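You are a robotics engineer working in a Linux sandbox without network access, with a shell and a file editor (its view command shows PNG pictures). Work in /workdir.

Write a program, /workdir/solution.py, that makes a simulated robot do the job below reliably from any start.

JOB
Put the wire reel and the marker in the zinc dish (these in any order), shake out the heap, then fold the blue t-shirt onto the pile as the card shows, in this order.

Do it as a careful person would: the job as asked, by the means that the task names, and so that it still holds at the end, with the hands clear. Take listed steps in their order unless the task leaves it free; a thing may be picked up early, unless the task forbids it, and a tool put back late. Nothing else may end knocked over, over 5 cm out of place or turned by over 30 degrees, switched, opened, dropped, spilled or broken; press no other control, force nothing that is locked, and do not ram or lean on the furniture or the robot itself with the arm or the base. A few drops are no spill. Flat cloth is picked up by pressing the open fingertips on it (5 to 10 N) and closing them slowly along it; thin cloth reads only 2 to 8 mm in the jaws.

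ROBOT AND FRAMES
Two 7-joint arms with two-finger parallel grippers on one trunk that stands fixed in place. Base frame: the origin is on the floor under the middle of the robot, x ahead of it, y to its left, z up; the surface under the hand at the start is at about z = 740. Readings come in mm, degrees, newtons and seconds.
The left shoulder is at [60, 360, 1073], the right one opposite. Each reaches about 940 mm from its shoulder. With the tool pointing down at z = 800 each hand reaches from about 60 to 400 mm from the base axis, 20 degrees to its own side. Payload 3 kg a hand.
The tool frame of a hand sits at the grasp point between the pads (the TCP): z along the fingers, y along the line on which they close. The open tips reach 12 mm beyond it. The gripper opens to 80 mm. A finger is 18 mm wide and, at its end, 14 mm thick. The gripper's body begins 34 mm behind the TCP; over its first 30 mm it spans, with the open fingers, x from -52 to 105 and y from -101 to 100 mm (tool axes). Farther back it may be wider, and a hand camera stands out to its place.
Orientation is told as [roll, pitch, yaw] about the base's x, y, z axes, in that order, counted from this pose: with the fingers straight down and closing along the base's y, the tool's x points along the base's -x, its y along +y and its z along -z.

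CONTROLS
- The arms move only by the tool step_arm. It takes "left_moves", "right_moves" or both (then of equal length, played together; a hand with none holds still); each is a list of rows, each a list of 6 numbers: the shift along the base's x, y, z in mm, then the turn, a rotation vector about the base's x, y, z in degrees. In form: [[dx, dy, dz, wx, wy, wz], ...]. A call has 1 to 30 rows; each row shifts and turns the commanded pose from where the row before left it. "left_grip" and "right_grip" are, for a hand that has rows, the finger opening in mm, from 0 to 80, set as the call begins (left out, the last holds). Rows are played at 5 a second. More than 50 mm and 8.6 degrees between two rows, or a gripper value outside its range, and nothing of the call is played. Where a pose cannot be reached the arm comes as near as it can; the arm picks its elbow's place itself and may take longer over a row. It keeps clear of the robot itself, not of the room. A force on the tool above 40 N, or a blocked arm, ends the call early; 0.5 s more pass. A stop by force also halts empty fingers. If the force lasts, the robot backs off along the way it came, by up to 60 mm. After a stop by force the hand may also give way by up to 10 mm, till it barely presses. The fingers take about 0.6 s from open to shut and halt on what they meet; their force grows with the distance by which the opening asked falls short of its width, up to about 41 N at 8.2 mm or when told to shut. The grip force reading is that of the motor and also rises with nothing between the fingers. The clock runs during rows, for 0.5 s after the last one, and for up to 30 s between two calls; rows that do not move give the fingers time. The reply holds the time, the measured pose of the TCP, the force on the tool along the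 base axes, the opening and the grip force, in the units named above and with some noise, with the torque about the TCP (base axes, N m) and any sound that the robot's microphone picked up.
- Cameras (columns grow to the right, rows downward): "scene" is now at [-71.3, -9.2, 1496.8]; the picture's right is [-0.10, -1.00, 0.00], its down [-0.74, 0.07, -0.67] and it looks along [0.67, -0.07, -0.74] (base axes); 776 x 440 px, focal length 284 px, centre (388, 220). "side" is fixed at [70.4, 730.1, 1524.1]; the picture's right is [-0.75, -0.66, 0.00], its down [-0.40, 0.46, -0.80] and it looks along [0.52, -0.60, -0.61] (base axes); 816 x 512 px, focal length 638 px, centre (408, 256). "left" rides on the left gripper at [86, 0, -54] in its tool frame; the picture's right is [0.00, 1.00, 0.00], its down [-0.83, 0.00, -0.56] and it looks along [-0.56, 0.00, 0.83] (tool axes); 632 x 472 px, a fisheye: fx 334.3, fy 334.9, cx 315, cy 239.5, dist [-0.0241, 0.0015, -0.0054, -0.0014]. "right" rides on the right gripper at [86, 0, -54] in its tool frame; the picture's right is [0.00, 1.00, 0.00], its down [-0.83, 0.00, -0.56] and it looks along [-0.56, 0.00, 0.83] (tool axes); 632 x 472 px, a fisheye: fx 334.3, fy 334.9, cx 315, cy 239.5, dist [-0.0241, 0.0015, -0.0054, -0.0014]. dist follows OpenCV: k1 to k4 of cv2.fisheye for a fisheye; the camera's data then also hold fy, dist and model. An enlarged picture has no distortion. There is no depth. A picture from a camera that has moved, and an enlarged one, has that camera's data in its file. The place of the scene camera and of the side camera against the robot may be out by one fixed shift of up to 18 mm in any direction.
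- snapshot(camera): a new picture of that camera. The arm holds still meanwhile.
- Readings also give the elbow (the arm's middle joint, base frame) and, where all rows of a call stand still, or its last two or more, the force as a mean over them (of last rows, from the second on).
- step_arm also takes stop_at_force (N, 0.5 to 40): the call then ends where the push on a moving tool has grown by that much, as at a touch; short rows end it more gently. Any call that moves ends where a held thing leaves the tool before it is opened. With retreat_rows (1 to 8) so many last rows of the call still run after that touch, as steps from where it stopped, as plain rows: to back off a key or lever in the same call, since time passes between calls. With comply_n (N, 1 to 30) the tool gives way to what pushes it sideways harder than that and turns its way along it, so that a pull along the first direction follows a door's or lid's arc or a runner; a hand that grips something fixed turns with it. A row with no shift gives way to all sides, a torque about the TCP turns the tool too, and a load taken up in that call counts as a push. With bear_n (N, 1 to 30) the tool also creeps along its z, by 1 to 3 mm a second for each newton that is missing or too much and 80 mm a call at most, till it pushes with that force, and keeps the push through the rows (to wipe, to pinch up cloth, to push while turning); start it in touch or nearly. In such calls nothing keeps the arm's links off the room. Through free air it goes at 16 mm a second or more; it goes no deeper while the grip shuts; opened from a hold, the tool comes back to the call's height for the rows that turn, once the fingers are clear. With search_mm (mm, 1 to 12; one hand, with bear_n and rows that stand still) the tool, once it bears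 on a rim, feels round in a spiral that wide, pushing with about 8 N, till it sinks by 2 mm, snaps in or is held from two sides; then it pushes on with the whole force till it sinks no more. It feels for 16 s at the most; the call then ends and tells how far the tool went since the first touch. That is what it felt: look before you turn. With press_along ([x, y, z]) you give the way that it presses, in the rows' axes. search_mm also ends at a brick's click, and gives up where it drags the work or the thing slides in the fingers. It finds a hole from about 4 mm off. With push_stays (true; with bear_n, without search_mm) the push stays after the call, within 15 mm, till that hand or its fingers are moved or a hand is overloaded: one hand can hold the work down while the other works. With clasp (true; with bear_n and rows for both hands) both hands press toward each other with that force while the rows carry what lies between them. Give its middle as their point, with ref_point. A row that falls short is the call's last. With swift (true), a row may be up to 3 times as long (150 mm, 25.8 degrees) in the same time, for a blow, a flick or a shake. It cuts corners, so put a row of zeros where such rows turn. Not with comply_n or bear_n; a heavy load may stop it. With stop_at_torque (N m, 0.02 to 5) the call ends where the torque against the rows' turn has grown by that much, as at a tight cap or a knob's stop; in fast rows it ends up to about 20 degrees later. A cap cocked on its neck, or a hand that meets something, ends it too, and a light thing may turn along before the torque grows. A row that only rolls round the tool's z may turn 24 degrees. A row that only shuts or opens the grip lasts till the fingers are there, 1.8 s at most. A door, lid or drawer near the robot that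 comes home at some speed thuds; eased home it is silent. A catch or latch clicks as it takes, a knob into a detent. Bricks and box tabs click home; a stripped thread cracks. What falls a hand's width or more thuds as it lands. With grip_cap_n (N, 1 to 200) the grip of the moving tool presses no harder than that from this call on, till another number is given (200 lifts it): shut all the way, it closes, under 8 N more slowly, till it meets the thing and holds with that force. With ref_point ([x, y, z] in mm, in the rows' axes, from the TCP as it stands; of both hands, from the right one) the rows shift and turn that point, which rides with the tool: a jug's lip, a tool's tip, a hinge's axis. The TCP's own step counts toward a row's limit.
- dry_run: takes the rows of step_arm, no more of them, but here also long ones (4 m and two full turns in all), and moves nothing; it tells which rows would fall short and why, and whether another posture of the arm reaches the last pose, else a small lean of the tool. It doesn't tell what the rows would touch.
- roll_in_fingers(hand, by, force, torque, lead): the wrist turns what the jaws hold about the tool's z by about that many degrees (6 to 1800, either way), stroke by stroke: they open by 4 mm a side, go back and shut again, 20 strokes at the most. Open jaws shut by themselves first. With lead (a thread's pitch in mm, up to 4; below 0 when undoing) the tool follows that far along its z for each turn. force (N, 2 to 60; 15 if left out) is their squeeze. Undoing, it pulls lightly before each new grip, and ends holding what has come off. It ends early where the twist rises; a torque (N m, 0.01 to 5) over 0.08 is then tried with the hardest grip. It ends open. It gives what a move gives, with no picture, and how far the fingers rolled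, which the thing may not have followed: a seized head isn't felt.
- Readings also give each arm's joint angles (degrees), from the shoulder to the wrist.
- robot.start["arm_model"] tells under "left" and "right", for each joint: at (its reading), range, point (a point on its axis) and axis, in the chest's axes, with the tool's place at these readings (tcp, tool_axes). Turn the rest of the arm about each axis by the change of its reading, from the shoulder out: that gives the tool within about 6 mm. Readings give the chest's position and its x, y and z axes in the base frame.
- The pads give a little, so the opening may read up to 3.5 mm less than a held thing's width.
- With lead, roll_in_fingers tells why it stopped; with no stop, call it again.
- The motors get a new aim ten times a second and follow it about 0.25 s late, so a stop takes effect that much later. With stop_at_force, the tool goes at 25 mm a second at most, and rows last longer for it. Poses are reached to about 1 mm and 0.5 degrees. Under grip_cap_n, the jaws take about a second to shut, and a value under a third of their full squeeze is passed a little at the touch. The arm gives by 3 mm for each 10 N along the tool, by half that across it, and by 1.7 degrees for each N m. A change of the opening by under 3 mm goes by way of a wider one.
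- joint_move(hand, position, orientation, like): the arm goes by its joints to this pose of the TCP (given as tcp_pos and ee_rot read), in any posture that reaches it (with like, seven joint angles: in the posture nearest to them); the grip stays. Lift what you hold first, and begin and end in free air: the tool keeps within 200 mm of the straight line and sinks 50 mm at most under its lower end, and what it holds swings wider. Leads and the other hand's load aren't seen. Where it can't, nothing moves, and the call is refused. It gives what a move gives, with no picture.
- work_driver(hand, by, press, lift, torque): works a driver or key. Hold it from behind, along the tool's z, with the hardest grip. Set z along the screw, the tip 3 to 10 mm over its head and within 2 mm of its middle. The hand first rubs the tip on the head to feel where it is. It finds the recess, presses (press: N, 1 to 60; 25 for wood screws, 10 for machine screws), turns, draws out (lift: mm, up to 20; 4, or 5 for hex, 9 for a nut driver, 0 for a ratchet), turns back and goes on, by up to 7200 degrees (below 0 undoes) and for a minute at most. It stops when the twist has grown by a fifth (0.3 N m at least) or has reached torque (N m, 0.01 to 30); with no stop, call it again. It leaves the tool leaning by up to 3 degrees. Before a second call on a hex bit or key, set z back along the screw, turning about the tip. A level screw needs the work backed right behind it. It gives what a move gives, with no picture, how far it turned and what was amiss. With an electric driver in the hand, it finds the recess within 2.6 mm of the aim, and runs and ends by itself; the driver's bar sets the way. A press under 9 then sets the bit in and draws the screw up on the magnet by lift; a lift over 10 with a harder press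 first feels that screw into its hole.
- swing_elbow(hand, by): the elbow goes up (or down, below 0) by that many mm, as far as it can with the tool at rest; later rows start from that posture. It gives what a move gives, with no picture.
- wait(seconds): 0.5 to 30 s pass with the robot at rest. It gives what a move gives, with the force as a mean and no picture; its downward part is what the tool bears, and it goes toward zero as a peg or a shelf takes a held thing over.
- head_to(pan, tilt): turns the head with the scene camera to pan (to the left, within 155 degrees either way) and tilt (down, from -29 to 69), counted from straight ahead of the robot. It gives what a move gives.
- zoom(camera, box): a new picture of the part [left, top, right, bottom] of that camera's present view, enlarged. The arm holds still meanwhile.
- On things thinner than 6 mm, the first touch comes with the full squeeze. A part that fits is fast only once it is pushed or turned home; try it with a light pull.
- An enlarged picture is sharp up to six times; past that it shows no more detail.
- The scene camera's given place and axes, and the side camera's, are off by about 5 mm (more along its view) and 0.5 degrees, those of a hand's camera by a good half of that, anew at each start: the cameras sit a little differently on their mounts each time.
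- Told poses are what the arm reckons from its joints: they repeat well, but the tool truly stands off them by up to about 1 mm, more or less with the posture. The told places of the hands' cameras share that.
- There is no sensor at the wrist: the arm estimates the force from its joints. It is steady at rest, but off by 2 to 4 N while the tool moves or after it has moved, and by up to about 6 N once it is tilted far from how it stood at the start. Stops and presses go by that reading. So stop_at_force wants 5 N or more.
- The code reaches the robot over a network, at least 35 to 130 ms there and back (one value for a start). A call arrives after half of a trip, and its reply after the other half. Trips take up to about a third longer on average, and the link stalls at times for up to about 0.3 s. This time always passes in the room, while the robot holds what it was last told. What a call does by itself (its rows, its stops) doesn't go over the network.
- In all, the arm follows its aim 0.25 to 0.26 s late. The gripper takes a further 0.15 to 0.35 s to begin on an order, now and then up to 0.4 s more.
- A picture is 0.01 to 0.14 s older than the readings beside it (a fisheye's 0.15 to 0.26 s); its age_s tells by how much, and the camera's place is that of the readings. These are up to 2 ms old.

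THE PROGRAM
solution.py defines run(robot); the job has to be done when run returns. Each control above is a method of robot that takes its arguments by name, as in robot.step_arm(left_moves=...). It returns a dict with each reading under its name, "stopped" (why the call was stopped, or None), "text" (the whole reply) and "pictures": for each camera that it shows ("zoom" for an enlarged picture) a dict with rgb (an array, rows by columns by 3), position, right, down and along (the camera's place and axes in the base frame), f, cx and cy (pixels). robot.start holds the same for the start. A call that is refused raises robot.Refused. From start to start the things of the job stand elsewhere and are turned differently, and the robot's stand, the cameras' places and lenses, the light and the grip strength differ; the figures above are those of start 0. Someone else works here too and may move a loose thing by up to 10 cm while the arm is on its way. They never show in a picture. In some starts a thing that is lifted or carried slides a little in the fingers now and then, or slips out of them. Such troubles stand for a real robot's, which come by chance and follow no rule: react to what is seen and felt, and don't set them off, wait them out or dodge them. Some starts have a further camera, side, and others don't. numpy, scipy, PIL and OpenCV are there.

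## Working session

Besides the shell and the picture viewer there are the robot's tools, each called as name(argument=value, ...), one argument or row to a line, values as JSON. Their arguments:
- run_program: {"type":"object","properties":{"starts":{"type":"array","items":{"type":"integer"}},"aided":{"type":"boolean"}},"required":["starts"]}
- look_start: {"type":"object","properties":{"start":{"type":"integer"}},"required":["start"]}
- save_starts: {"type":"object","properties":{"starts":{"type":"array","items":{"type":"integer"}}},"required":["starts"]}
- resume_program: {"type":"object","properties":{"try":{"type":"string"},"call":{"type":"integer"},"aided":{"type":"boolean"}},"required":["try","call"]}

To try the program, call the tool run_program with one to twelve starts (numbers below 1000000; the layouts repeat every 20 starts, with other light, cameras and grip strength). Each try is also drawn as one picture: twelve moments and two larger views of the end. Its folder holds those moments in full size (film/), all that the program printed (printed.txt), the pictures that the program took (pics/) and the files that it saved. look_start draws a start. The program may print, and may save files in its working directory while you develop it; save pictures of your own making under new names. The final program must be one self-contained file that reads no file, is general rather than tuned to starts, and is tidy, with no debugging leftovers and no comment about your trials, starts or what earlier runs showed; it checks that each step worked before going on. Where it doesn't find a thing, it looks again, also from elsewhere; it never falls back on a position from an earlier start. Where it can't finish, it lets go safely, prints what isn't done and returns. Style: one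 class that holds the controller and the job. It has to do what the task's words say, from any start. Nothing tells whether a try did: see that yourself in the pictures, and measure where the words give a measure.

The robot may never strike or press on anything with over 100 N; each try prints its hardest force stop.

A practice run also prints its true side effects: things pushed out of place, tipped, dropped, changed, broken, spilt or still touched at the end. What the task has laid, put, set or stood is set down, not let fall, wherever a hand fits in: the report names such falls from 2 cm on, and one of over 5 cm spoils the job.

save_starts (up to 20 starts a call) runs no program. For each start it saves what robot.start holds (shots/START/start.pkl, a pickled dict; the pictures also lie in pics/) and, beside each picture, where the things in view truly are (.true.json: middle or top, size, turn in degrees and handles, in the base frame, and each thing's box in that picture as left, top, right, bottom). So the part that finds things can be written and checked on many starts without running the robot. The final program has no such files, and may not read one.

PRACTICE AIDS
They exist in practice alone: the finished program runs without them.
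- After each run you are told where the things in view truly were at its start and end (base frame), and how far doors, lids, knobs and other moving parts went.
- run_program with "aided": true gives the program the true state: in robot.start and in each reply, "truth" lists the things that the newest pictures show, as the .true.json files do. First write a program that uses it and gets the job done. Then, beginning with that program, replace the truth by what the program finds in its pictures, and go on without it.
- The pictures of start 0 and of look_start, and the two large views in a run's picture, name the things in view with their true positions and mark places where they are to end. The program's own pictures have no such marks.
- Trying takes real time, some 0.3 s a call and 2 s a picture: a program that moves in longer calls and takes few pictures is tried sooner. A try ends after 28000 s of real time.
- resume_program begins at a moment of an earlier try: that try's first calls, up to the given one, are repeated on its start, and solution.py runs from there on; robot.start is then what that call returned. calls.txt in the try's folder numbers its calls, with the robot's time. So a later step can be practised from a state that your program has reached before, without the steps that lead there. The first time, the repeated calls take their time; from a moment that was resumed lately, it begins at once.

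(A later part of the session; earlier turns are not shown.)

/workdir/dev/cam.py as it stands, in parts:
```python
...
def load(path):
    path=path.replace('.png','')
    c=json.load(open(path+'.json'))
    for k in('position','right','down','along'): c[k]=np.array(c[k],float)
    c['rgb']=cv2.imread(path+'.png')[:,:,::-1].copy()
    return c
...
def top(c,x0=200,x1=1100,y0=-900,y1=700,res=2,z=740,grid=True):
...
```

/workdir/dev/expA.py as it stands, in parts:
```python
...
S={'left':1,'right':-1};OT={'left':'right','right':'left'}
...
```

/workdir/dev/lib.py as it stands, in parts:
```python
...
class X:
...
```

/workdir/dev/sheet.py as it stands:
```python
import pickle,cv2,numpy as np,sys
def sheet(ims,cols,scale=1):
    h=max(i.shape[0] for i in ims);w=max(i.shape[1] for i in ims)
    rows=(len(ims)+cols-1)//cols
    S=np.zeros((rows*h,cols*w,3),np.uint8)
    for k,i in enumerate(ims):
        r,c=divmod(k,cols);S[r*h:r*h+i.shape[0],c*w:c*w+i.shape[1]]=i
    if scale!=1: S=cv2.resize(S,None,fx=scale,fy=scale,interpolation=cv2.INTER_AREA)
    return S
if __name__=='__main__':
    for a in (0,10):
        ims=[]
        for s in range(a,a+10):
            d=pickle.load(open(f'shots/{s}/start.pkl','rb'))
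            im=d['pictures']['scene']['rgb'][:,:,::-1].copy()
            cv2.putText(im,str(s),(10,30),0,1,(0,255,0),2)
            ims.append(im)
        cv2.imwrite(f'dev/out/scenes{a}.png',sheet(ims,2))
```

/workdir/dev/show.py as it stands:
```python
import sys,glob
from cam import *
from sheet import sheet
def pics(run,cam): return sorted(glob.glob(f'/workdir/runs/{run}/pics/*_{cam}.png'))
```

View /workdir/dev/out/a.png

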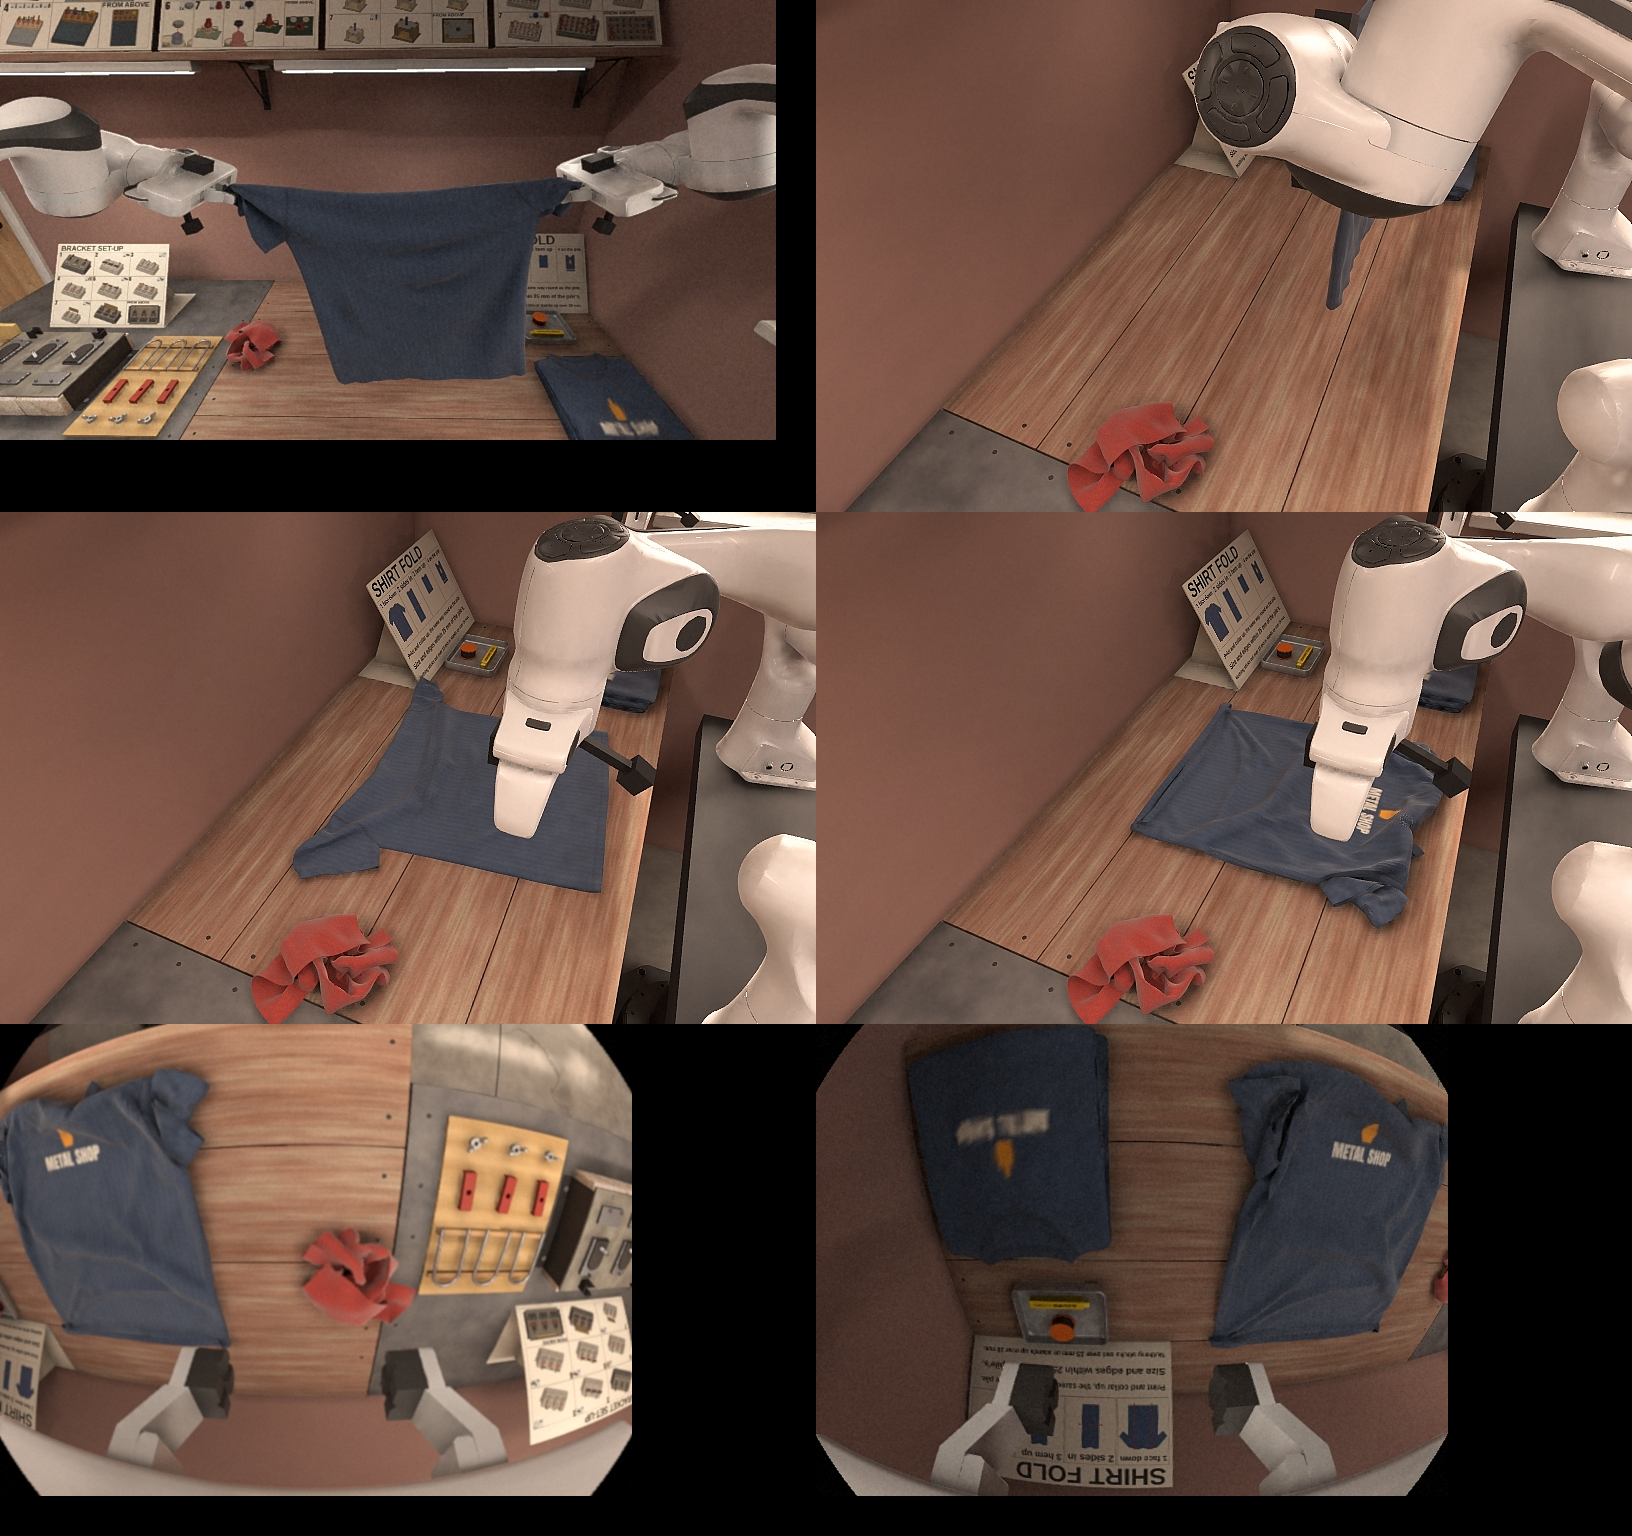

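```bash
cd /workdir/dev; cat > /tmp/a.py <<'E'
import sys;sys.path.insert(0,'/workdir/dev')
from show import *
c=load('/workdir/runs/007_start5/pics/047_scene')
d=load('/workdir/runs/007_start5/pics/050_side')
e=load('/workdir/runs/007_start14/pics/046_scene')
ims=[cv2.imread('/workdir/runs/002_start3/pics/006_zoom.png'),top(c,200,1000,-500,500,1.25),top(d,200,1000,-500,500,1.25),top(e,200,1000,-500,500,1.25)]
cv2.imwrite('/workdir/dev/out/a.png',sheet(ims,2))
E
python3 /tmp/a.py; python3 -c "
import pickle,json
d=pickle.load(open('/workdir/shots/3/start.pkl','rb'));print(d.keys());print(json.dumps(d['arm_model']));print(d['text'][:1500]);print({k:v for k,v in d['pictures']['left'].items() if k!='rgb'})
print(open('/workdir/runs/007_start5/pics/047_scene.json').read())"
```

```text
dict_keys(['stopped', 'text', 'time_s', 'left_tcp_pos', 'left_ee_rot', 'left_wrist_force', 'left_ft_torque', 'left_gripper_width', 'left_gripper_force', 'left_joint angles', 'left_elbow', 'right_tcp_pos', 'right_ee_rot', 'right_wrist_force', 'right_ft_torque', 'right_gripper_width', 'right_gripper_force', 'right_joint angles', 'right_elbow', 'chest position', 'chest axes', 'head pan, tilt', 'pictures', 'arm_model'])
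{"left": {"at": [-2.75, -1.69, -0.06, 128.06, -0.01, 53.64, -2.79], "range": [[-164.0, 164.0], [-99.0, 99.0], [-164.0, 164.0], [6.0, 174.0], [-164.0, 164.0], [-33.0, 179.0], [-209.0, 119.0]], "point": [[60.0, 360.0, 0.0], [60.0, 360.0, 0.0], [50.7, 359.6, 315.9], [133.1, 363.6, 318.3], [490.8, 381.2, 157.0], [490.8, 381.2, 157.0], [578.6, 385.5, 50.0]], "axis": [[0.0, 0.0, -1.0], [-0.048, 0.9988, 0.0], [0.0294, 0.0014, -0.9996], [-0.0491, 0.9988, 0.0], [-0.8043, -0.0395, 0.5929], [-0.0489, 0.9988, 0.0001], [0.0001, -0.0001, 1.0]], "slides": [false, false, false, false, false, false, false], "tcp": [578.6, 385.5, -50.0], "tool_axes": [[-1.0, -0.0003, 0.0001], [-0.0003, 1.0, 0.0001], [-0.0001, 0.0001, -1.0]]}, "right": {"at": [16.93, 14.42, 5.52, 99.2, -1.47, 66.44, 22.83], "range": [[-164.0, 164.0], [-99.0, 99.0], [-164.0, 164.0], [6.0, 174.0], [-164.0, 164.0], [-33.0, 179.0], [-209.0, 119.0]], "point": [[60.0, -360.0, 0.0], [60.0, -360.0, 0.0], [135.3, -337.1, 306.0], [209.1, -306.3, 285.6], [564.6, -158.7, 207.8], [564.6, -158.7, 207.8], [645.7, -124.4, 100.8]], "axis": [[0.0, 0.0, 1.0], [-0.2912, 0.9567, 0.0], [0.2383, 0.0725, 0.9685], [-0.379, 0.9251, 0.024], [0.8446, 0.3564, -0.3995], [-0.3885, 0.9214, 0.0005], [0.0001, 0.0006, -1.0]], "slides": [false, false, false, false, false, false, false], "tcp": [645.7, -124.4, 0.8], "tool_axes": [[-1.0, -0.0006, -0.0001], [-0.0006, 1.0, 0.0006], [0.0001, 0.0006, -1.0]]}}
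time_s: 0.0
left_tcp_pos: [578.4, 385.8, 1023.1]
left_ee_rot: [0.0, 0.0, 0.0]
left_wrist_force: [0.0, 0.0, 0.0]
left_ft_torque: [0.0, 0.0, 0.0]
left_gripper_width: 80.0
left_gripper_force: 0.0
left_joint angles: [-2.8, -1.7, -0.1, 128.1, 0.0, 53.6, -2.8]
left_elbow: [133.0, 364.0, 1391.0]
right_tcp_pos: [645.9, -124.0, 1073.9]
right_ee_rot: [0.0, 0.0, 0.1]
right_wrist_force: [0.0, 0.0, 0.0]
right_ft_torque: [0.0, 0.0, 0.0]
right_gripper_width: 80.0
right_gripper_force: 0.1
right_joint angles: [16.9, 14.4, 5.5, 99.2, -1.5, 66.4, 22.8]
right_elbow: [209.0, -306.1, 1359.1]
chest position: [-0.1, -0.1, 1073.0]
chest axes: [[1.0, 0.0004, 0.0], [-0.0004, 1.0, 0.0], [0.0, 0.0, 1.0]]
head pan, tilt: [1.4, 45.0]
{'position': array([ 491.5,  385.3, 1076.2]), 'right': array([-7.e-04,  1.e+00,  6.e-04]), 'down': array([8.256e-01, 2.000e-04, 5.642e-01]), 'along': array([ 0.5642,  0.0009, -0.8256]), 'f': 334.3, 'cx': 315.0, 'cy': 239.5, 'fy': 334.9, 'dist': array([-0.0241,  0.0015, -0.0054, -0.0014]), 'model': 'fisheye', 'age_s': 0.22}
{"position": [-73.1, -0.0, 1493.7], "right": [-0.0004, -1.0, 0.0], "down": [-0.7656, 0.0003, -0.6433], "along": [0.6433, -0.0003, -0.7656], "f": 296.6, "cx": 388.0, "cy": 220.0, "age_s": 0.088}
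```

View /workdir/dev/out/a.png

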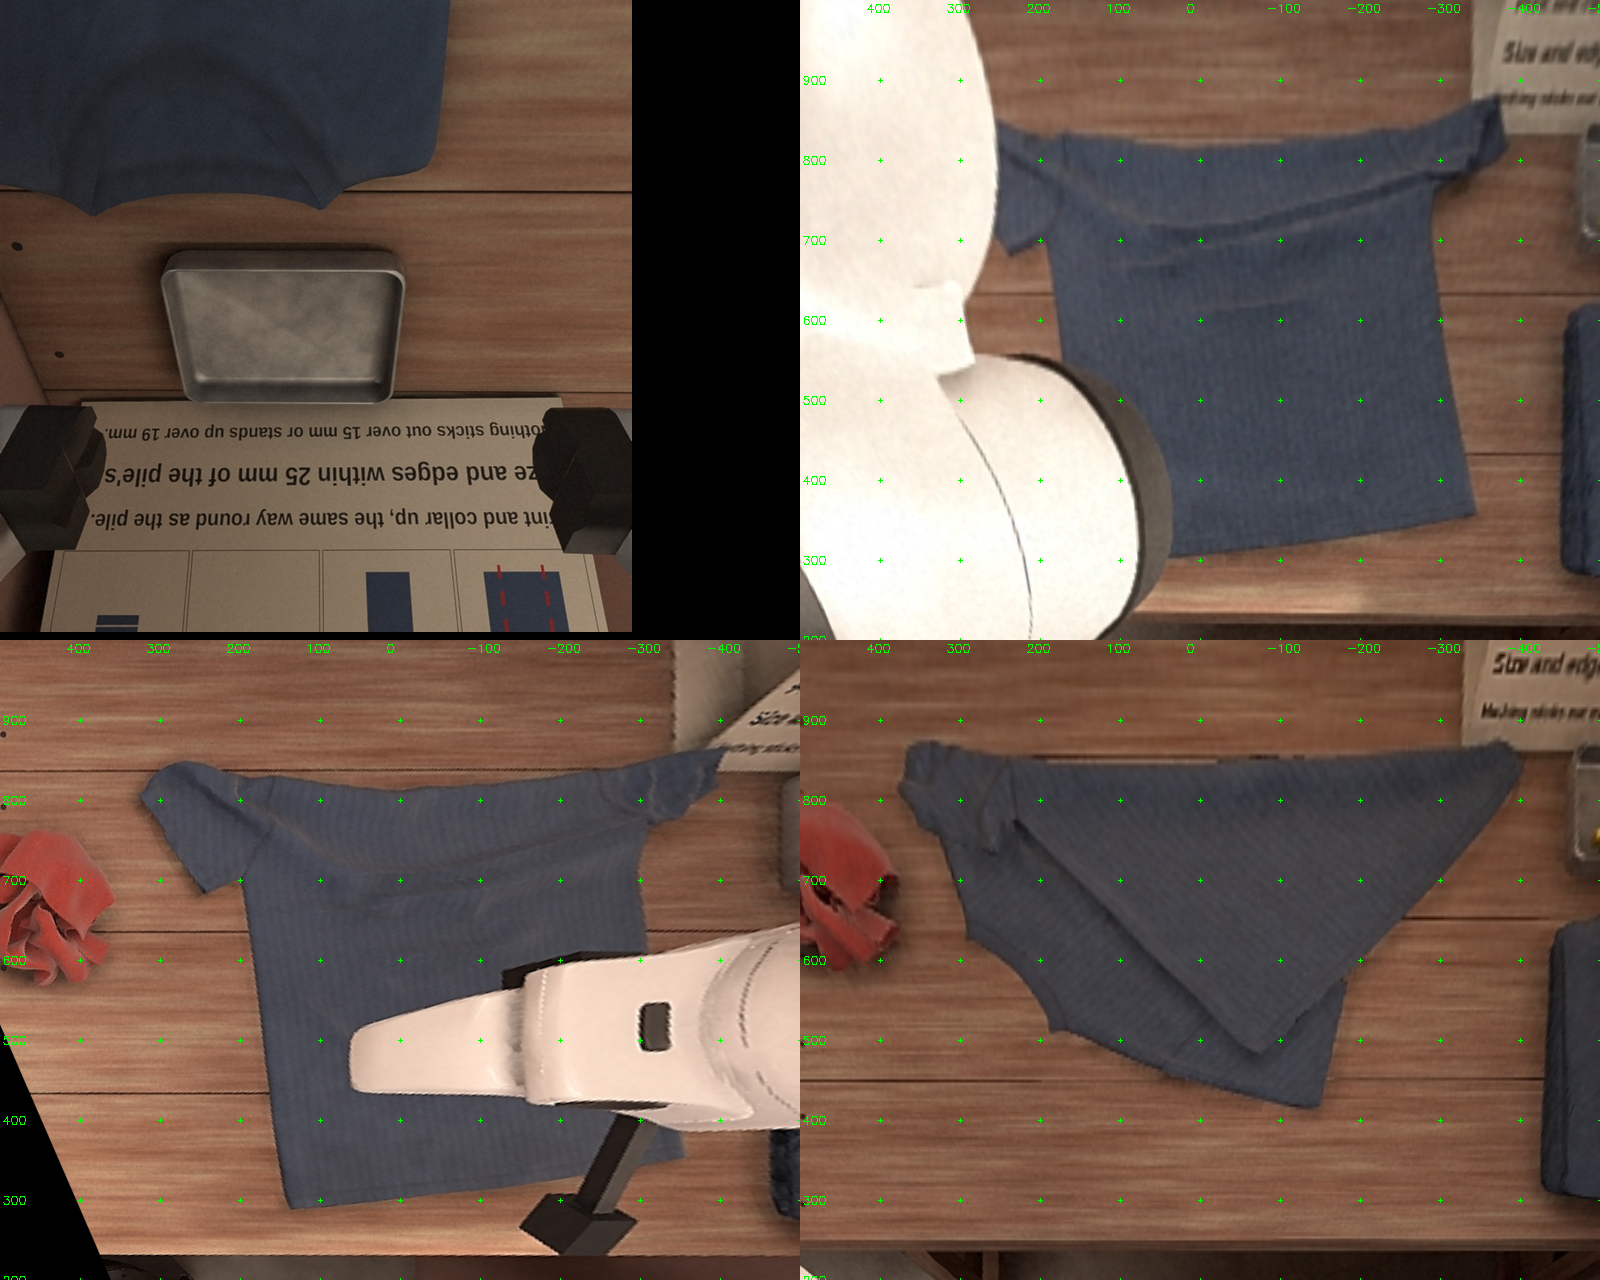

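```bash
mkdir -p /workdir/dev/sim && cd /workdir/dev/sim && cat > cloth.py <<'E'
import numpy as np
from jit import jit
from scipy.spatial import Delaunay
import cv2
f32=np.float32;i32=np.int32
DT=0.0008;TH=2.2;MARG=7.5;CELL=0.05
HALF=[(76,0),(95,18),(216,70),(369,188),(280,312),(245,275),(245,680)]
def pattern(h=17):
    def line(a,b):
        a,b=np.array(a,float),np.array(b,float);n=max(1,round(np.linalg.norm(b-a)/h));return [a+(b-a)*k/n for k in range(n)]
    panels=[]
    for drop in(70,22):
        P=[];seam=[]
        side=[];ss=[]
        for k in range(len(HALF)-1):
            L=line(HALF[k],HALF[k+1]);side+=L;ss+=[True]+[k!=3]*(len(L)-1)
        side.append(np.array(HALF[-1],float));ss.append(True)
        hem=line(HALF[-1],(-245,680))[1:]
        n=13 if drop>50 else 9
        neck=[np.array([-76*np.cos(t),drop*np.sin(t)]) for t in np.linspace(0,np.pi,n+1)[1:-1]] if drop>50 else [np.array([u,drop*(1-(u/76)**2)]) for u in np.linspace(-76,76,n+1)[1:-1]]
        B=np.array(side+hem+[p*[-1,1] for p in side[::-1]]+neck);seam=ss+[False]*len(hem)+ss[::-1]+[False]*len(neck)
        G=np.array([(i*h*.866,(j+.5*(i&1))*h) for i in range(-30,31) for j in range(45)])+np.random.default_rng(drop).normal(0,.9,(61*45,2))
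        G=np.array([g for g in G if cv2.pointPolygonTest(B.astype(f32),tuple(g),True)>h*.55])
        Q=np.r_[B,G];T=Delaunay(Q).simplices
        T=np.array([t for t in T if cv2.pointPolygonTest(B.astype(f32),tuple(Q[t].mean(0)),True)>1])
        panels.append((Q,T,np.array(seam+[False]*len(G))))
    UV=[];idx={};TT=[];TP=[]
    for s,(Q,T,seam) in zip((1,-1),panels):
        m=[]
        for q,z in zip(Q,seam):
            k=(round(q[0],2),round(q[1],2),0 if z else s)
            if k not in idx: idx[k]=len(UV);UV.append((*q,k[2],0))
            m.append(idx[k])
        T=np.array(m)[T];TT.append(T if s>0 else T[:,::-1]);TP+=[s]*len(T)
    UV=np.array(UV);T=np.concatenate(TT);TP=np.array(TP)
    return UV,T,TP
@jit
def gen(P:'V',n:'i',T:'I',nt:'i',UV:'V',TU:'V',H:'I',NX:'I',CI:'I',CB:'V',CN:'V',cap:'i',OH:'I',ON:'I',OS:'V',NH:'I',NN:'I',NS:'V',E:'V'):
    for i in range(32768):
        H[i]=-1
    for i in range(n):
        q=P[i]*CELL+100.0
        k=((int(X(q))&31)<<10)|((int(Y(q))&31)<<5)|(int(Z(q))&31)
        NX[i]=H[k]
        H[k]=i
        NH[i]=-1
    m=0
    for t in range(nt):
        ia=T[t*3]
        ib=T[t*3+1]
        ic=T[t*3+2]
        a=P[ia]
        e1=P[ib]-a
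        e2=P[ic]-a
        nn=cross(e1,e2)
        l=dot(nn,nn)
        if l<300.0:
            continue
        g1=cross(e2,nn)/l
        g2=cross(nn,e1)/l
        nn=nn*rsqrt(l)
        ex=abs(nn)*MARG+2.0
        lo=(min(min(e1,e2),0.0)+a-ex)*CELL+100.0
        hi=(max(max(e1,e2),0.0)+a+ex)*CELL+101.0
        tu=TU[t]
        z0=int(Z(lo))
        z1=int(Z(hi))
        for x in range(int(X(lo)),int(X(hi))):
            for y in range(int(Y(lo)),int(Y(hi))):
                k=((x&31)<<10)|((y&31)<<5)
                for z in range(z0,z1):
                    j=H[k|(z&31)]
                    while j>=0:
                        i=j
                        j=NX[j]
                        p=P[i]-a
                        b1=dot(p,g1)
                        b2=dot(p,g2)
                        b0=1.0-b1-b2
                        d=dot(p,nn)
                        if min(min(b0,b1),min(b2,MARG-abs(d)-0.14))<-0.14:
                            continue
                        u=UV[i]-tu
                        r=X(u)*X(u)+Y(u)*Y(u)
                        if abs(Z(u))<1.5:
                            if r<620.0:
                                continue
                        s=1.0
                        if d<0.0:
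                            s=-1.0
                        if abs(Z(u))>1.5 and r<500.0:
                            s=-1.0
                        elif abs(d)<3.0:
                            o=OH[i]
                            best=700.0
                            while o>=0:
                                w=OS[o]-tu
                                r=X(w)*X(w)+Y(w)*Y(w)+Z(w)*Z(w)*1000.0
                                if r<best:
                                    best=r
                                    s=W(w)
                                o=ON[o]
                        if m<cap:
                            NS[m]=tu+E[3]*s
                            NN[m]=NH[i]
                            NH[i]=m
                            CI[m*4]=i
                            CI[m*4+1]=ia
                            CI[m*4+2]=ib
                            CI[m*4+3]=ic
                            CB[m]=E[0]*b0+E[1]*b1+E[2]*b2
                            CN[m]=nn*s
                            m+=1
    return m
@jit
def boxes(P:'V',n:'i',B:'V',nb:'i',BI:'I'):
    m=0
    for b in range(nb):
        c=B[b*6]
        ax=B[b*6+1]
        ay=B[b*6+2]
        az=B[b*6+3]
        h=B[b*6+4]
        hx=X(h)+16.0
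        hy=Y(h)+16.0
        hz=Z(h)+16.0
        for i in range(n):
            p=P[i]-c
            if abs(dot(p,az))<hz and abs(dot(p,ax))<hx and abs(dot(p,ay))<hy:
                BI[m*2]=i
                BI[m*2+1]=b*6
                m+=1
    return m
@jit
def step(P:'V',O:'V',Wt:'F',n:'i',EI:'I',EL:'F',ne:'i',HI:'I',HK:'V',nh:'i',CI:'I',CB:'V',CN:'V',nc:'i',B:'V',nb:'i',BI:'I',nbi:'i',N:'V',E:'V',steps:'i',damp:'f',drag:'f',mu:'f',bend:'f',comp:'f'):
    g=E[2]*(9810.0*DT*DT)
    for it in range(steps):
        for b in range(nb):
            B[b*6]=B[b*6]+B[b*6+5]
        for i in range(n):
            p=P[i]
            v=p-O[i]
            O[i]=p
            if Wt[i]>0.0:
                q=N[i]
                d=dot(q,v)
                v=v*damp-g-q*(d*abs(d)*drag)
            P[i]=p+v
        if (it&1)==0:
            for k in range(nh):
                i=HI[k*4]
                j=HI[k*4+1]
                ib=HI[k*4+2]
                ic=HI[k*4+3]
                h=HK[k]
                v=(P[i]*X(h)+P[j]*Y(h)+P[ib]*Z(h)+P[ic]*W(h))*bend
                P[i]-=v*X(h)*Wt[i]
                P[j]-=v*Y(h)*Wt[j]
                P[ib]-=v*Z(h)*Wt[ib]
                P[ic]-=v*W(h)*Wt[ic]
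        for k in range(ne):
            i=EI[k*2]
            j=EI[k*2+1]
            p=P[i]
            q=P[j]
            v=p-q
            wi=Wt[i]
            wj=Wt[j]
            d=1.0-EL[k]*rsqrt(dot(v,v)+0.01)
            v=v*(max(d,d*comp)*rcp(wi+wj+0.0001))
            P[i]=p-v*wi
            P[j]=q+v*wj
        for k in range(nc):
            i=CI[k*4]
            j=CI[k*4+1]
            ib=CI[k*4+2]
            ic=CI[k*4+3]
            h=CB[k]
            b0=X(h)
            b1=Y(h)
            b2=Z(h)
            q=CN[k]
            p=P[i]-P[j]*b0-P[ib]*b1-P[ic]*b2
            d=TH-dot(p,q)
            if d>0.0:
                v=p-(O[i]-O[j]*b0-O[ib]*b1-O[ic]*b2)
                vn=dot(v,q)
                d=min(min(d,0.6),max(0.02-vn,0.0))
                v=v-q*vn
                v=q*d-v*min(1.0,mu*d*rsqrt(dot(v,v)+1e-12))
                wi=Wt[i]
                wj=Wt[j]*b0
                wb=Wt[ib]*b1
                wc=Wt[ic]*b2
                v=v*rcp(max(wi+wj*b0+wb*b1+wc*b2,0.5))
                P[i]+=v*wi
                P[j]-=v*wj
                P[ib]-=v*wb
                P[ic]-=v*wc
        for k in range(nbi):
            i=BI[k*2]
            b=BI[k*2+1]
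            p=P[i]-B[b]
            h=B[b+4]
            b0=dot(p,B[b+1])
            b1=dot(p,B[b+2])
            b2=dot(p,B[b+3])
            wi=abs(b0)-X(h)
            wj=abs(b1)-Y(h)
            d=abs(b2)-Z(h)
            if max(max(wi,wj),d)<0.0 and Wt[i]>0.0:
                if d>wi and d>wj:
                    q=B[b+3]*(b2/(abs(b2)+1e-9))
                elif wi>wj:
                    q=B[b+1]*(b0/(abs(b0)+1e-9))
                    d=wi
                else:
                    q=B[b+2]*(b1/(abs(b1)+1e-9))
                    d=wj
                v=P[i]-O[i]-B[b+5]
                vn=dot(v,q)
                d=min(-d,max(0.05-vn,0.0))
                v=v-q*vn
                P[i]+=q*d-v*min(1.0,W(h)*d*rsqrt(dot(v,v)+1e-12))
    vn=0.0
    for i in range(n):
        v=P[i]-O[i]
        vn=max(vn,dot(v,v))
    return int(sqrt(vn)*1000.0)
@jit
def normals(P:'V',N:'V',n:'i',T:'I',TU:'V',nt:'i'):
    for i in range(n):
        N[i]=0.0
    for t in range(nt):
        a=T[t*3]
        b=T[t*3+1]
        c=T[t*3+2]
        q=cross(P[b]-P[a],P[c]-P[a])*Z(TU[t])
        N[a]+=q
        N[b]+=q
        N[c]+=q
    for i in range(n):
        N[i]=N[i]*rsqrt(dot(N[i],N[i])+1e-6)
class Cloth:
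    def __init__(s,c=13,mu=.5,h=17):
        UV,T,TP=pattern(h);s.UV=UV.astype(f32);s.T=np.ascontiguousarray(T,i32);s.TP=TP;s.n=n=len(UV)
        s.TU=s.UV[T].mean(1);s.TU[:,2]=TP
        ed={}
        for t,p in zip(T,TP):
            for k in range(3): ed.setdefault((*sorted((t[k],t[(k+1)%3])),p),[]).append(t[(k+2)%3])
        E=np.array(sorted({k[:2] for k in ed}));rng=np.random.default_rng(0)
        s.EI=np.ascontiguousarray(E[rng.permutation(len(E))],i32);Q=UV[:,:2]
        s.EL=np.linalg.norm(Q[s.EI[:,0]]-Q[s.EI[:,1]],axis=1).astype(f32)
        H=np.array([(k[0],k[1],*o) for k,o in ed.items() if len(o)==2]);H=H[rng.permutation(len(H))]
        cr=lambda a,b:abs(a[:,0]*b[:,1]-a[:,1]*b[:,0]);cot=lambda a,b:(a*b).sum(1)/cr(a,b)
        x0,x1,x2,x3=Q[H.T];c01=cot(x1-x0,x2-x0);c02=cot(x1-x0,x3-x0);c03=cot(x0-x1,x2-x1);c04=cot(x0-x1,x3-x1)
        K=np.stack([c03+c04,c01+c02,-c01-c03,-c02-c04],1)*np.sqrt(1/((cr(x1-x0,x2-x0)+cr(x1-x0,x3-x0))/2))[:,None]
        s.HI=np.ascontiguousarray(H,i32);s.HK=K.astype(f32);s.bend=c**3*9810/(.866*h*h)*DT*DT*2
        s.P=np.zeros((n,4),f32);s.P[:,:2]=Q;s.P[:,2]=UV[:,2]*TH/2;s.O=s.P.copy();s.W=np.ones(n,f32);s.N=s.P*0
        s.cap=cap=120000;s.H=np.zeros(32768,i32);s.NX=np.zeros(n,i32);s.CI=np.zeros(cap*4,i32);s.CB=np.zeros((cap,4),f32);s.CN=s.CB.copy()
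        s.mem=[(np.full(n,-1,i32),np.zeros(cap,i32),np.zeros((cap,4),f32)) for _ in range(2)];s.E=np.eye(4,dtype=f32)
        s.BI=np.zeros(n*2*24,i32);s.mu=mu;s.damp=1-.8*DT;s.drag=.004;s.comp=.05;s.speed=0;s.run=99;s.age=0;s.nc=0
    def advance(s,steps,B,pins=None,target=None):
        """B: boxes (nb*6,4); pins move to target in these steps"""
        s.W[:]=1
        if pins is not None and len(pins):
            s.W[pins]=0;s.O[pins,:3]=s.P[pins,:3]-(target-s.P[pins,:3])/steps
        normals(s.P,s.N,s.n,s.T,s.TU,len(s.T));nb=len(B)//6
        while steps>0:
            k=min(steps,max(2,min(12,int(3.5/(s.speed+1e-3))//2*2)))
            if s.run>1.5 or s.age>60:
                s.mem=s.mem[::-1];s.run=s.age=0
                s.nc=gen(s.P,s.n,s.T,len(s.T),s.UV,s.TU,s.H,s.NX,s.CI,s.CB,s.CN,s.cap,*s.mem[0],*s.mem[1],s.E)
            nbi=boxes(s.P,s.n,B,nb,s.BI)
            s.speed=step(s.P,s.O,s.W,s.n,s.EI,s.EL,len(s.EL),s.HI,s.HK,len(s.HI),s.CI,s.CB,s.CN,s.nc,B,nb,s.BI,nbi,s.N,s.E,k,s.damp,s.drag,s.mu,s.bend,s.comp)/1000
            s.run+=s.speed*k;s.age+=k;steps-=k
def box(c,h,R=np.eye(3),mu=.5,v=(0,0,0)):
    b=np.zeros((6,4),f32);b[0,:3]=c;b[1:4,:3]=R.T;b[4,:3]=h;b[4,3]=mu;b[5,:3]=v;return b
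@jit
def raster(S:'V',A:'V',T:'I',nt:'i',D:'F',O:'V',w:'i',h:'i'):
    for t in range(nt):
        a=S[T[t*3]]
        b=S[T[t*3+1]]
        c=S[T[t*3+2]]
        lo=min(min(a,b),c)
        hi=max(max(a,b),c)
        if Z(lo)<=0.0 or X(hi)<0.0 or Y(hi)<0.0:
            continue
        b=b-a
        c=c-a
        d=X(b)*Y(c)-Y(b)*X(c)
        if abs(d)<1e-6:
            continue
        d=1.0/d
        aa=A[T[t*3]]
        ab=A[T[t*3+1]]-aa
        ac=A[T[t*3+2]]-aa
        x0=max(0,int(X(lo)))
        x1=min(w,int(X(hi))+1)
        for y in range(max(0,int(Y(lo))),min(h,int(Y(hi))+1)):
            py=y-Y(a)
            for x in range(x0,x1):
                px=x-X(a)
                u=(px*Y(c)-py*X(c))*d
                v=(py*X(b)-px*Y(b))*d
                if min(min(u,v),1.0-u-v)>-0.001:
                    z=Z(a+b*u+c*v)
                    k=y*w+x
                    if z>D[k]:
                        D[k]=z
                        O[k]=aa+ab*u+ac*v
    return 0
E
cat > t1.py <<'E'
from cloth import *
import time,sys
sys.path.insert(0,'..')
from sheet import sheet
c=Cloth();print(c.n,len(c.T))
def view(c,ax):
    P=c.P[:,:3];S=np.zeros((len(c.T)*3,4),f32);Q=P[c.T.ravel()]
    r,u,d={'x':([0,-1,0],[0,0,-1],[1,0,0]),'y':([1,0,0],[0,0,-1],[0,1,0]),'z':([0,-1,0],[-1,0,0],[0,0,-1])}[ax]
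    Q0=Q-[500,0,1220];S[:,0]=Q0@r*.45+220;S[:,1]=Q0@u*.45+220;S[:,2]=2000-Q0@d
    sh=.35+.65*abs(c.N[c.T.ravel(),:3]@(np.array(d)+np.array(r)*.5+np.array(u)*.4))/1.2
    A=np.zeros_like(S);A[:,:3]=np.where(np.repeat(c.TP,3)[:,None]>0,[230,140,90],[150,200,90])*sh[:,None]
    O=np.zeros((440,440,4),f32)+255;raster(S,A,np.arange(len(S),dtype=i32),len(c.T),np.zeros(440*440,f32),O,440,440);return O[...,:3].astype(np.uint8)
c.P[:,:3]=np.c_[900-c.UV[:,1],c.UV[:,0],745+c.P[:,2]];c.O[:]=c.P
B=box([640,0,640],[900,900,101])
def near(u,v): return np.nonzero(np.hypot(c.UV[:,0]-u,c.UV[:,1]-v)<18)[0]
ims=[]
def move(pins,to,T):
    t0=time.time();a=c.P[pins,:3].copy();d=np.array(to)-a.mean(0) if to is not None else 0;n=int(T/.0192)
    for k in range(n):
        f=(k+1)/n;c.advance(24,B,pins,a+d*f*f*(3-2*f))
    print(T,round(time.time()-t0,2),c.nc,c.speed/DT,c.P[:,2].min());ims.append(view(c,'x'));ims.append(view(c,'y' if c.P[:,2].max()>1000 else 'z'))
move([0],None,.5)
p=near(-30,300);move(p,[500,0,1450],3);move(p,None,2)
lo=c.P[:,2].argmin();print(c.UV[lo])
p=near(360,190);move(p,[500,0,1660],3);move(p,None,3);move(p,[500,0,760],4)
p=near(235,670);move(p,[500,0,1660],3);move(p,None,3)
cv2.imwrite('../out/a.png',sheet(ims,4))
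E
python3 t1.py
```

```text
2755 5398
0.5 0.17 13562 3.75 741.0
3 1.96 10152 128.75 984.0517
2 0.71 10528 53.74999999999999 983.28174
[245. 680.   0.   0.]
3 4.29 11310 217.49999999999997 1016.11865
3 2.07 13020 178.74999999999997 1012.46893
4 6.35 47581 275.0 741.0
3 10.08 46145 592.4999999999999 1295.2025
3 8.23 63025 240.0 1281.9664
```

View /workdir/dev/out/a.png

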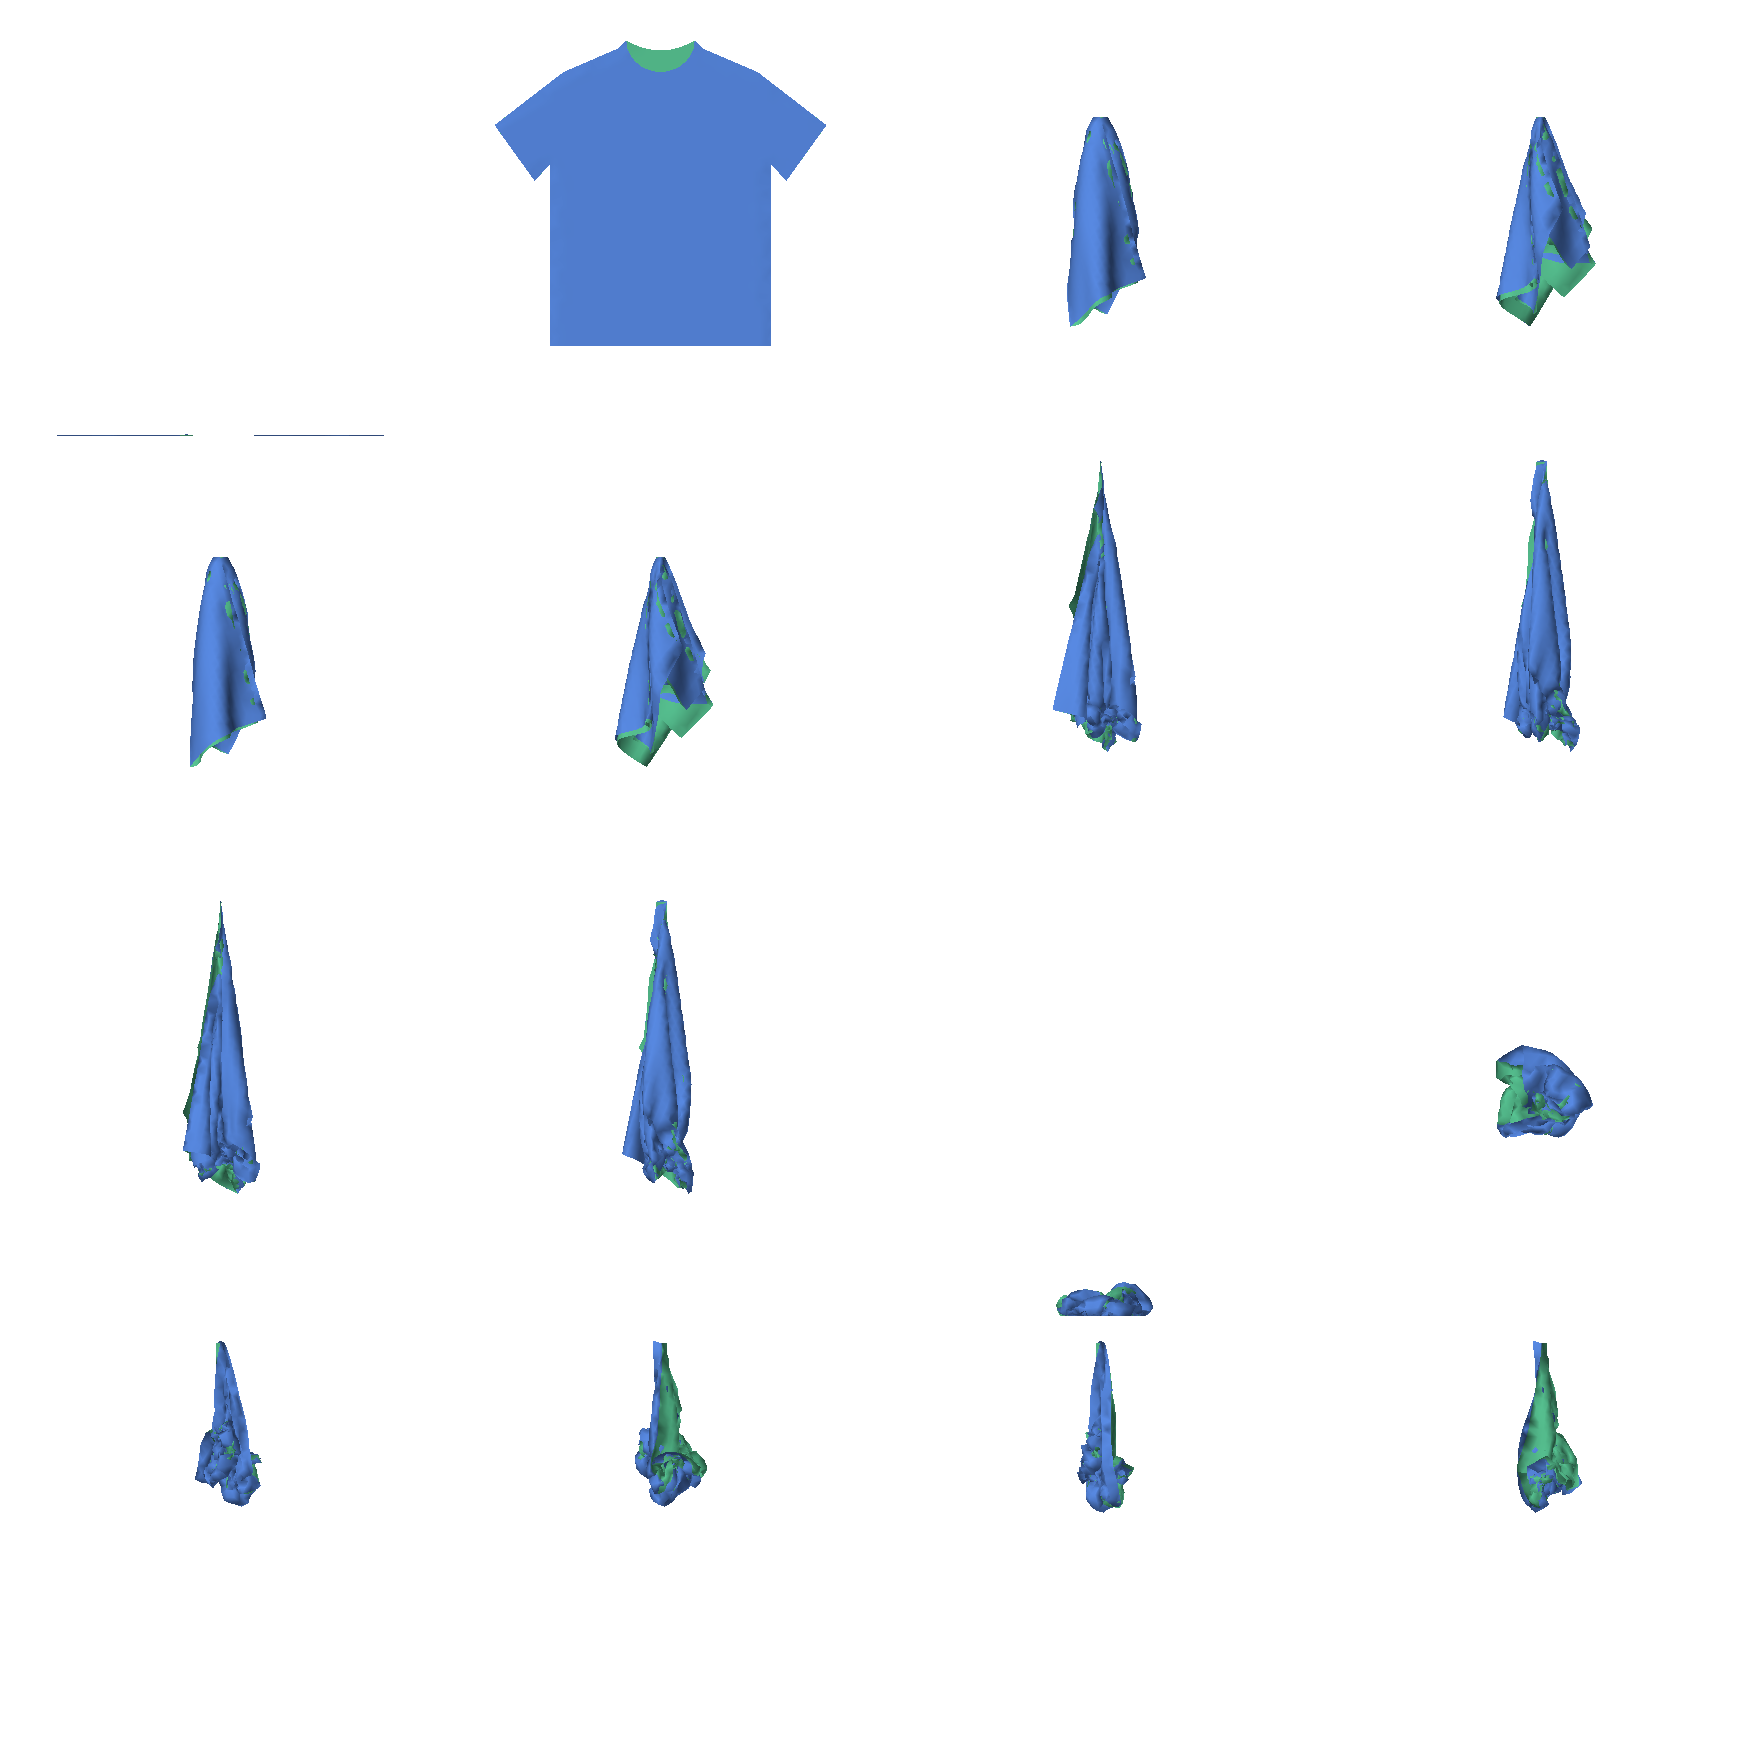

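```bash
cd /workdir/dev/sim && python3 - <<'E'
s=open('cloth.py').read()
s=s.replace("NS:'V',E:'V'):","NS:'V',E:'V',mem:'f'):").replace("elif abs(d)<3.0:","elif abs(d)<mem:")
s=s.replace("                        if abs(Z(u))>1.5 and r<500.0:\n                            s=-1.0\n","                        lim=cmax\n                        if abs(Z(u))>1.5 and r<900.0:\n                            s=-1.0\n                            lim=0.6\n")
s=s.replace("mem:'f'):","mem:'f',cmax:'f'):").replace("CB[m]=E[0]*b0+E[1]*b1+E[2]*b2","CB[m]=E[0]*b0+E[1]*b1+E[2]*b2+E[3]*lim").replace("d=min(min(d,0.6),","d=min(min(d,W(h)),")
s=s.replace("*s.mem[1],s.E)","*s.mem[1],s.E,s.keep,s.cmax)").replace("s.nc=0\n","s.nc=0;s.keep=3.;s.cmax=.6\n")
open('cloth.py','w').write(s)
s=open('t1.py').read()
s=s[:s.index("move([0],None,.5)")]+'''
c.keep,c.cmax,c.mu=map(float,sys.argv[1:4])
p=near(-30,300);move(p,[500,0,1450],3);move(p,[500,0,760],2)
top=c.P[:,2].argmax();p=np.nonzero(np.linalg.norm(c.P[:,:3]-c.P[top,:3],axis=1)<20)[0]
move(p,[500,0,1450],3);move(p,None,2)
for k in range(2):
    lo=c.P[:,2].argmin();print(c.UV[lo]);q=near(*c.UV[lo,:2]);a=c.P[q,:3].copy();b=c.P[p,:3].copy();L=np.linalg.norm(a.mean(0)-b.mean(0))
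    for k in range(100):
        f=(k+1)/100;c.advance(24,B,np.r_[p,q],np.r_[b+f*([500,-.35*L,1300]-b.mean(0)),a+f*([500,.35*L,1400]-a.mean(0))])
    p=q;move(p,[500,0,1660],2);move(p,None,2)
cv2.imwrite('../out/a%s.png'%sys.argv[4],sheet(ims,8,.55))
'''
open('t1.py','w').write(s)
E
python3 t1.py 0 0.02 0.3 1 > /tmp/o1 & python3 t1.py 0 0.006 0.2 2; wait; cat /tmp/o1;  python3 t1.py 0 0.06 0.3 3 > /tmp/o1 & python3 t1.py 0 0 0.5 4; wait; cat /tmp/o1; python3 -c "
import cv2,numpy as np;cv2.imwrite('../out/a.png',np.vstack([cv2.imread('../out/a%d.png'%k) for k in (3,1,2,4)]))"
```

```text
2755 5398
3 2.09 20522 70.0 980.22784
2 3.75 106589 280.0 741.0
3 6.02 26328 328.75 1006.1147
2 1.69 26143 167.5 1001.58887
[245. 680.   0.   0.]
2 2.43 13455 327.5 925.3217
2 1.1 13734 286.25 920.54376
[-323.75586  169.93112   -1.         0.     ]
2 2.38 12889 608.75 902.1131
2 1.09 13892 191.25 902.28076
2755 5398
3 1.88 13552 66.25 983.0051
2 2.46 58878 130.0 741.0
3 4.17 16748 224.99999999999997 996.0839
2 1.19 16760 350.0 989.61426
[336.70206 179.01949  -1.        0.     ]
2 2.11 9855 391.25 965.61176
2 0.81 10297 182.49999999999997 959.7862
[-228.10345  680.         1.         0.     ]
2 2.26 11910 461.24999999999994 916.0278
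2 0.95 12060 200.0 915.7179
2755 5398
3 2.71 20809 217.49999999999997 980.6229
2 6.38 120000 589.9999999999999 741.0
3 15.47 120000 731.2499999999999 1212.1638
2 9.24 120000 628.75 1199.7263
[ 76.034485 680.         1.         0.      ]
2 5.37 41390 466.25 1024.2882
2 3.1 39526 586.2499999999999 1026.0049
[-369.  188.    0.    0.]
2 3.47 26832 326.25 880.5254
2 1.83 26247 216.24999999999997 880.4747
2755 5398
3 1.77 11939 85.0 984.9898
2 1.89 41538 242.5 741.0
3 3.26 16931 157.5 1105.4008
2 1.3 16904 374.99999999999994 1080.3563
[-327.27274  155.81818    0.         0.     ]
2 1.83 8418 291.25 975.5877
2 0.74 8429 625.0 969.0147
[235.54475 578.4222   -1.        0.     ]
2 2.25 10994 254.99999999999997 963.94794
2 0.97 11358 421.25 963.6399
```

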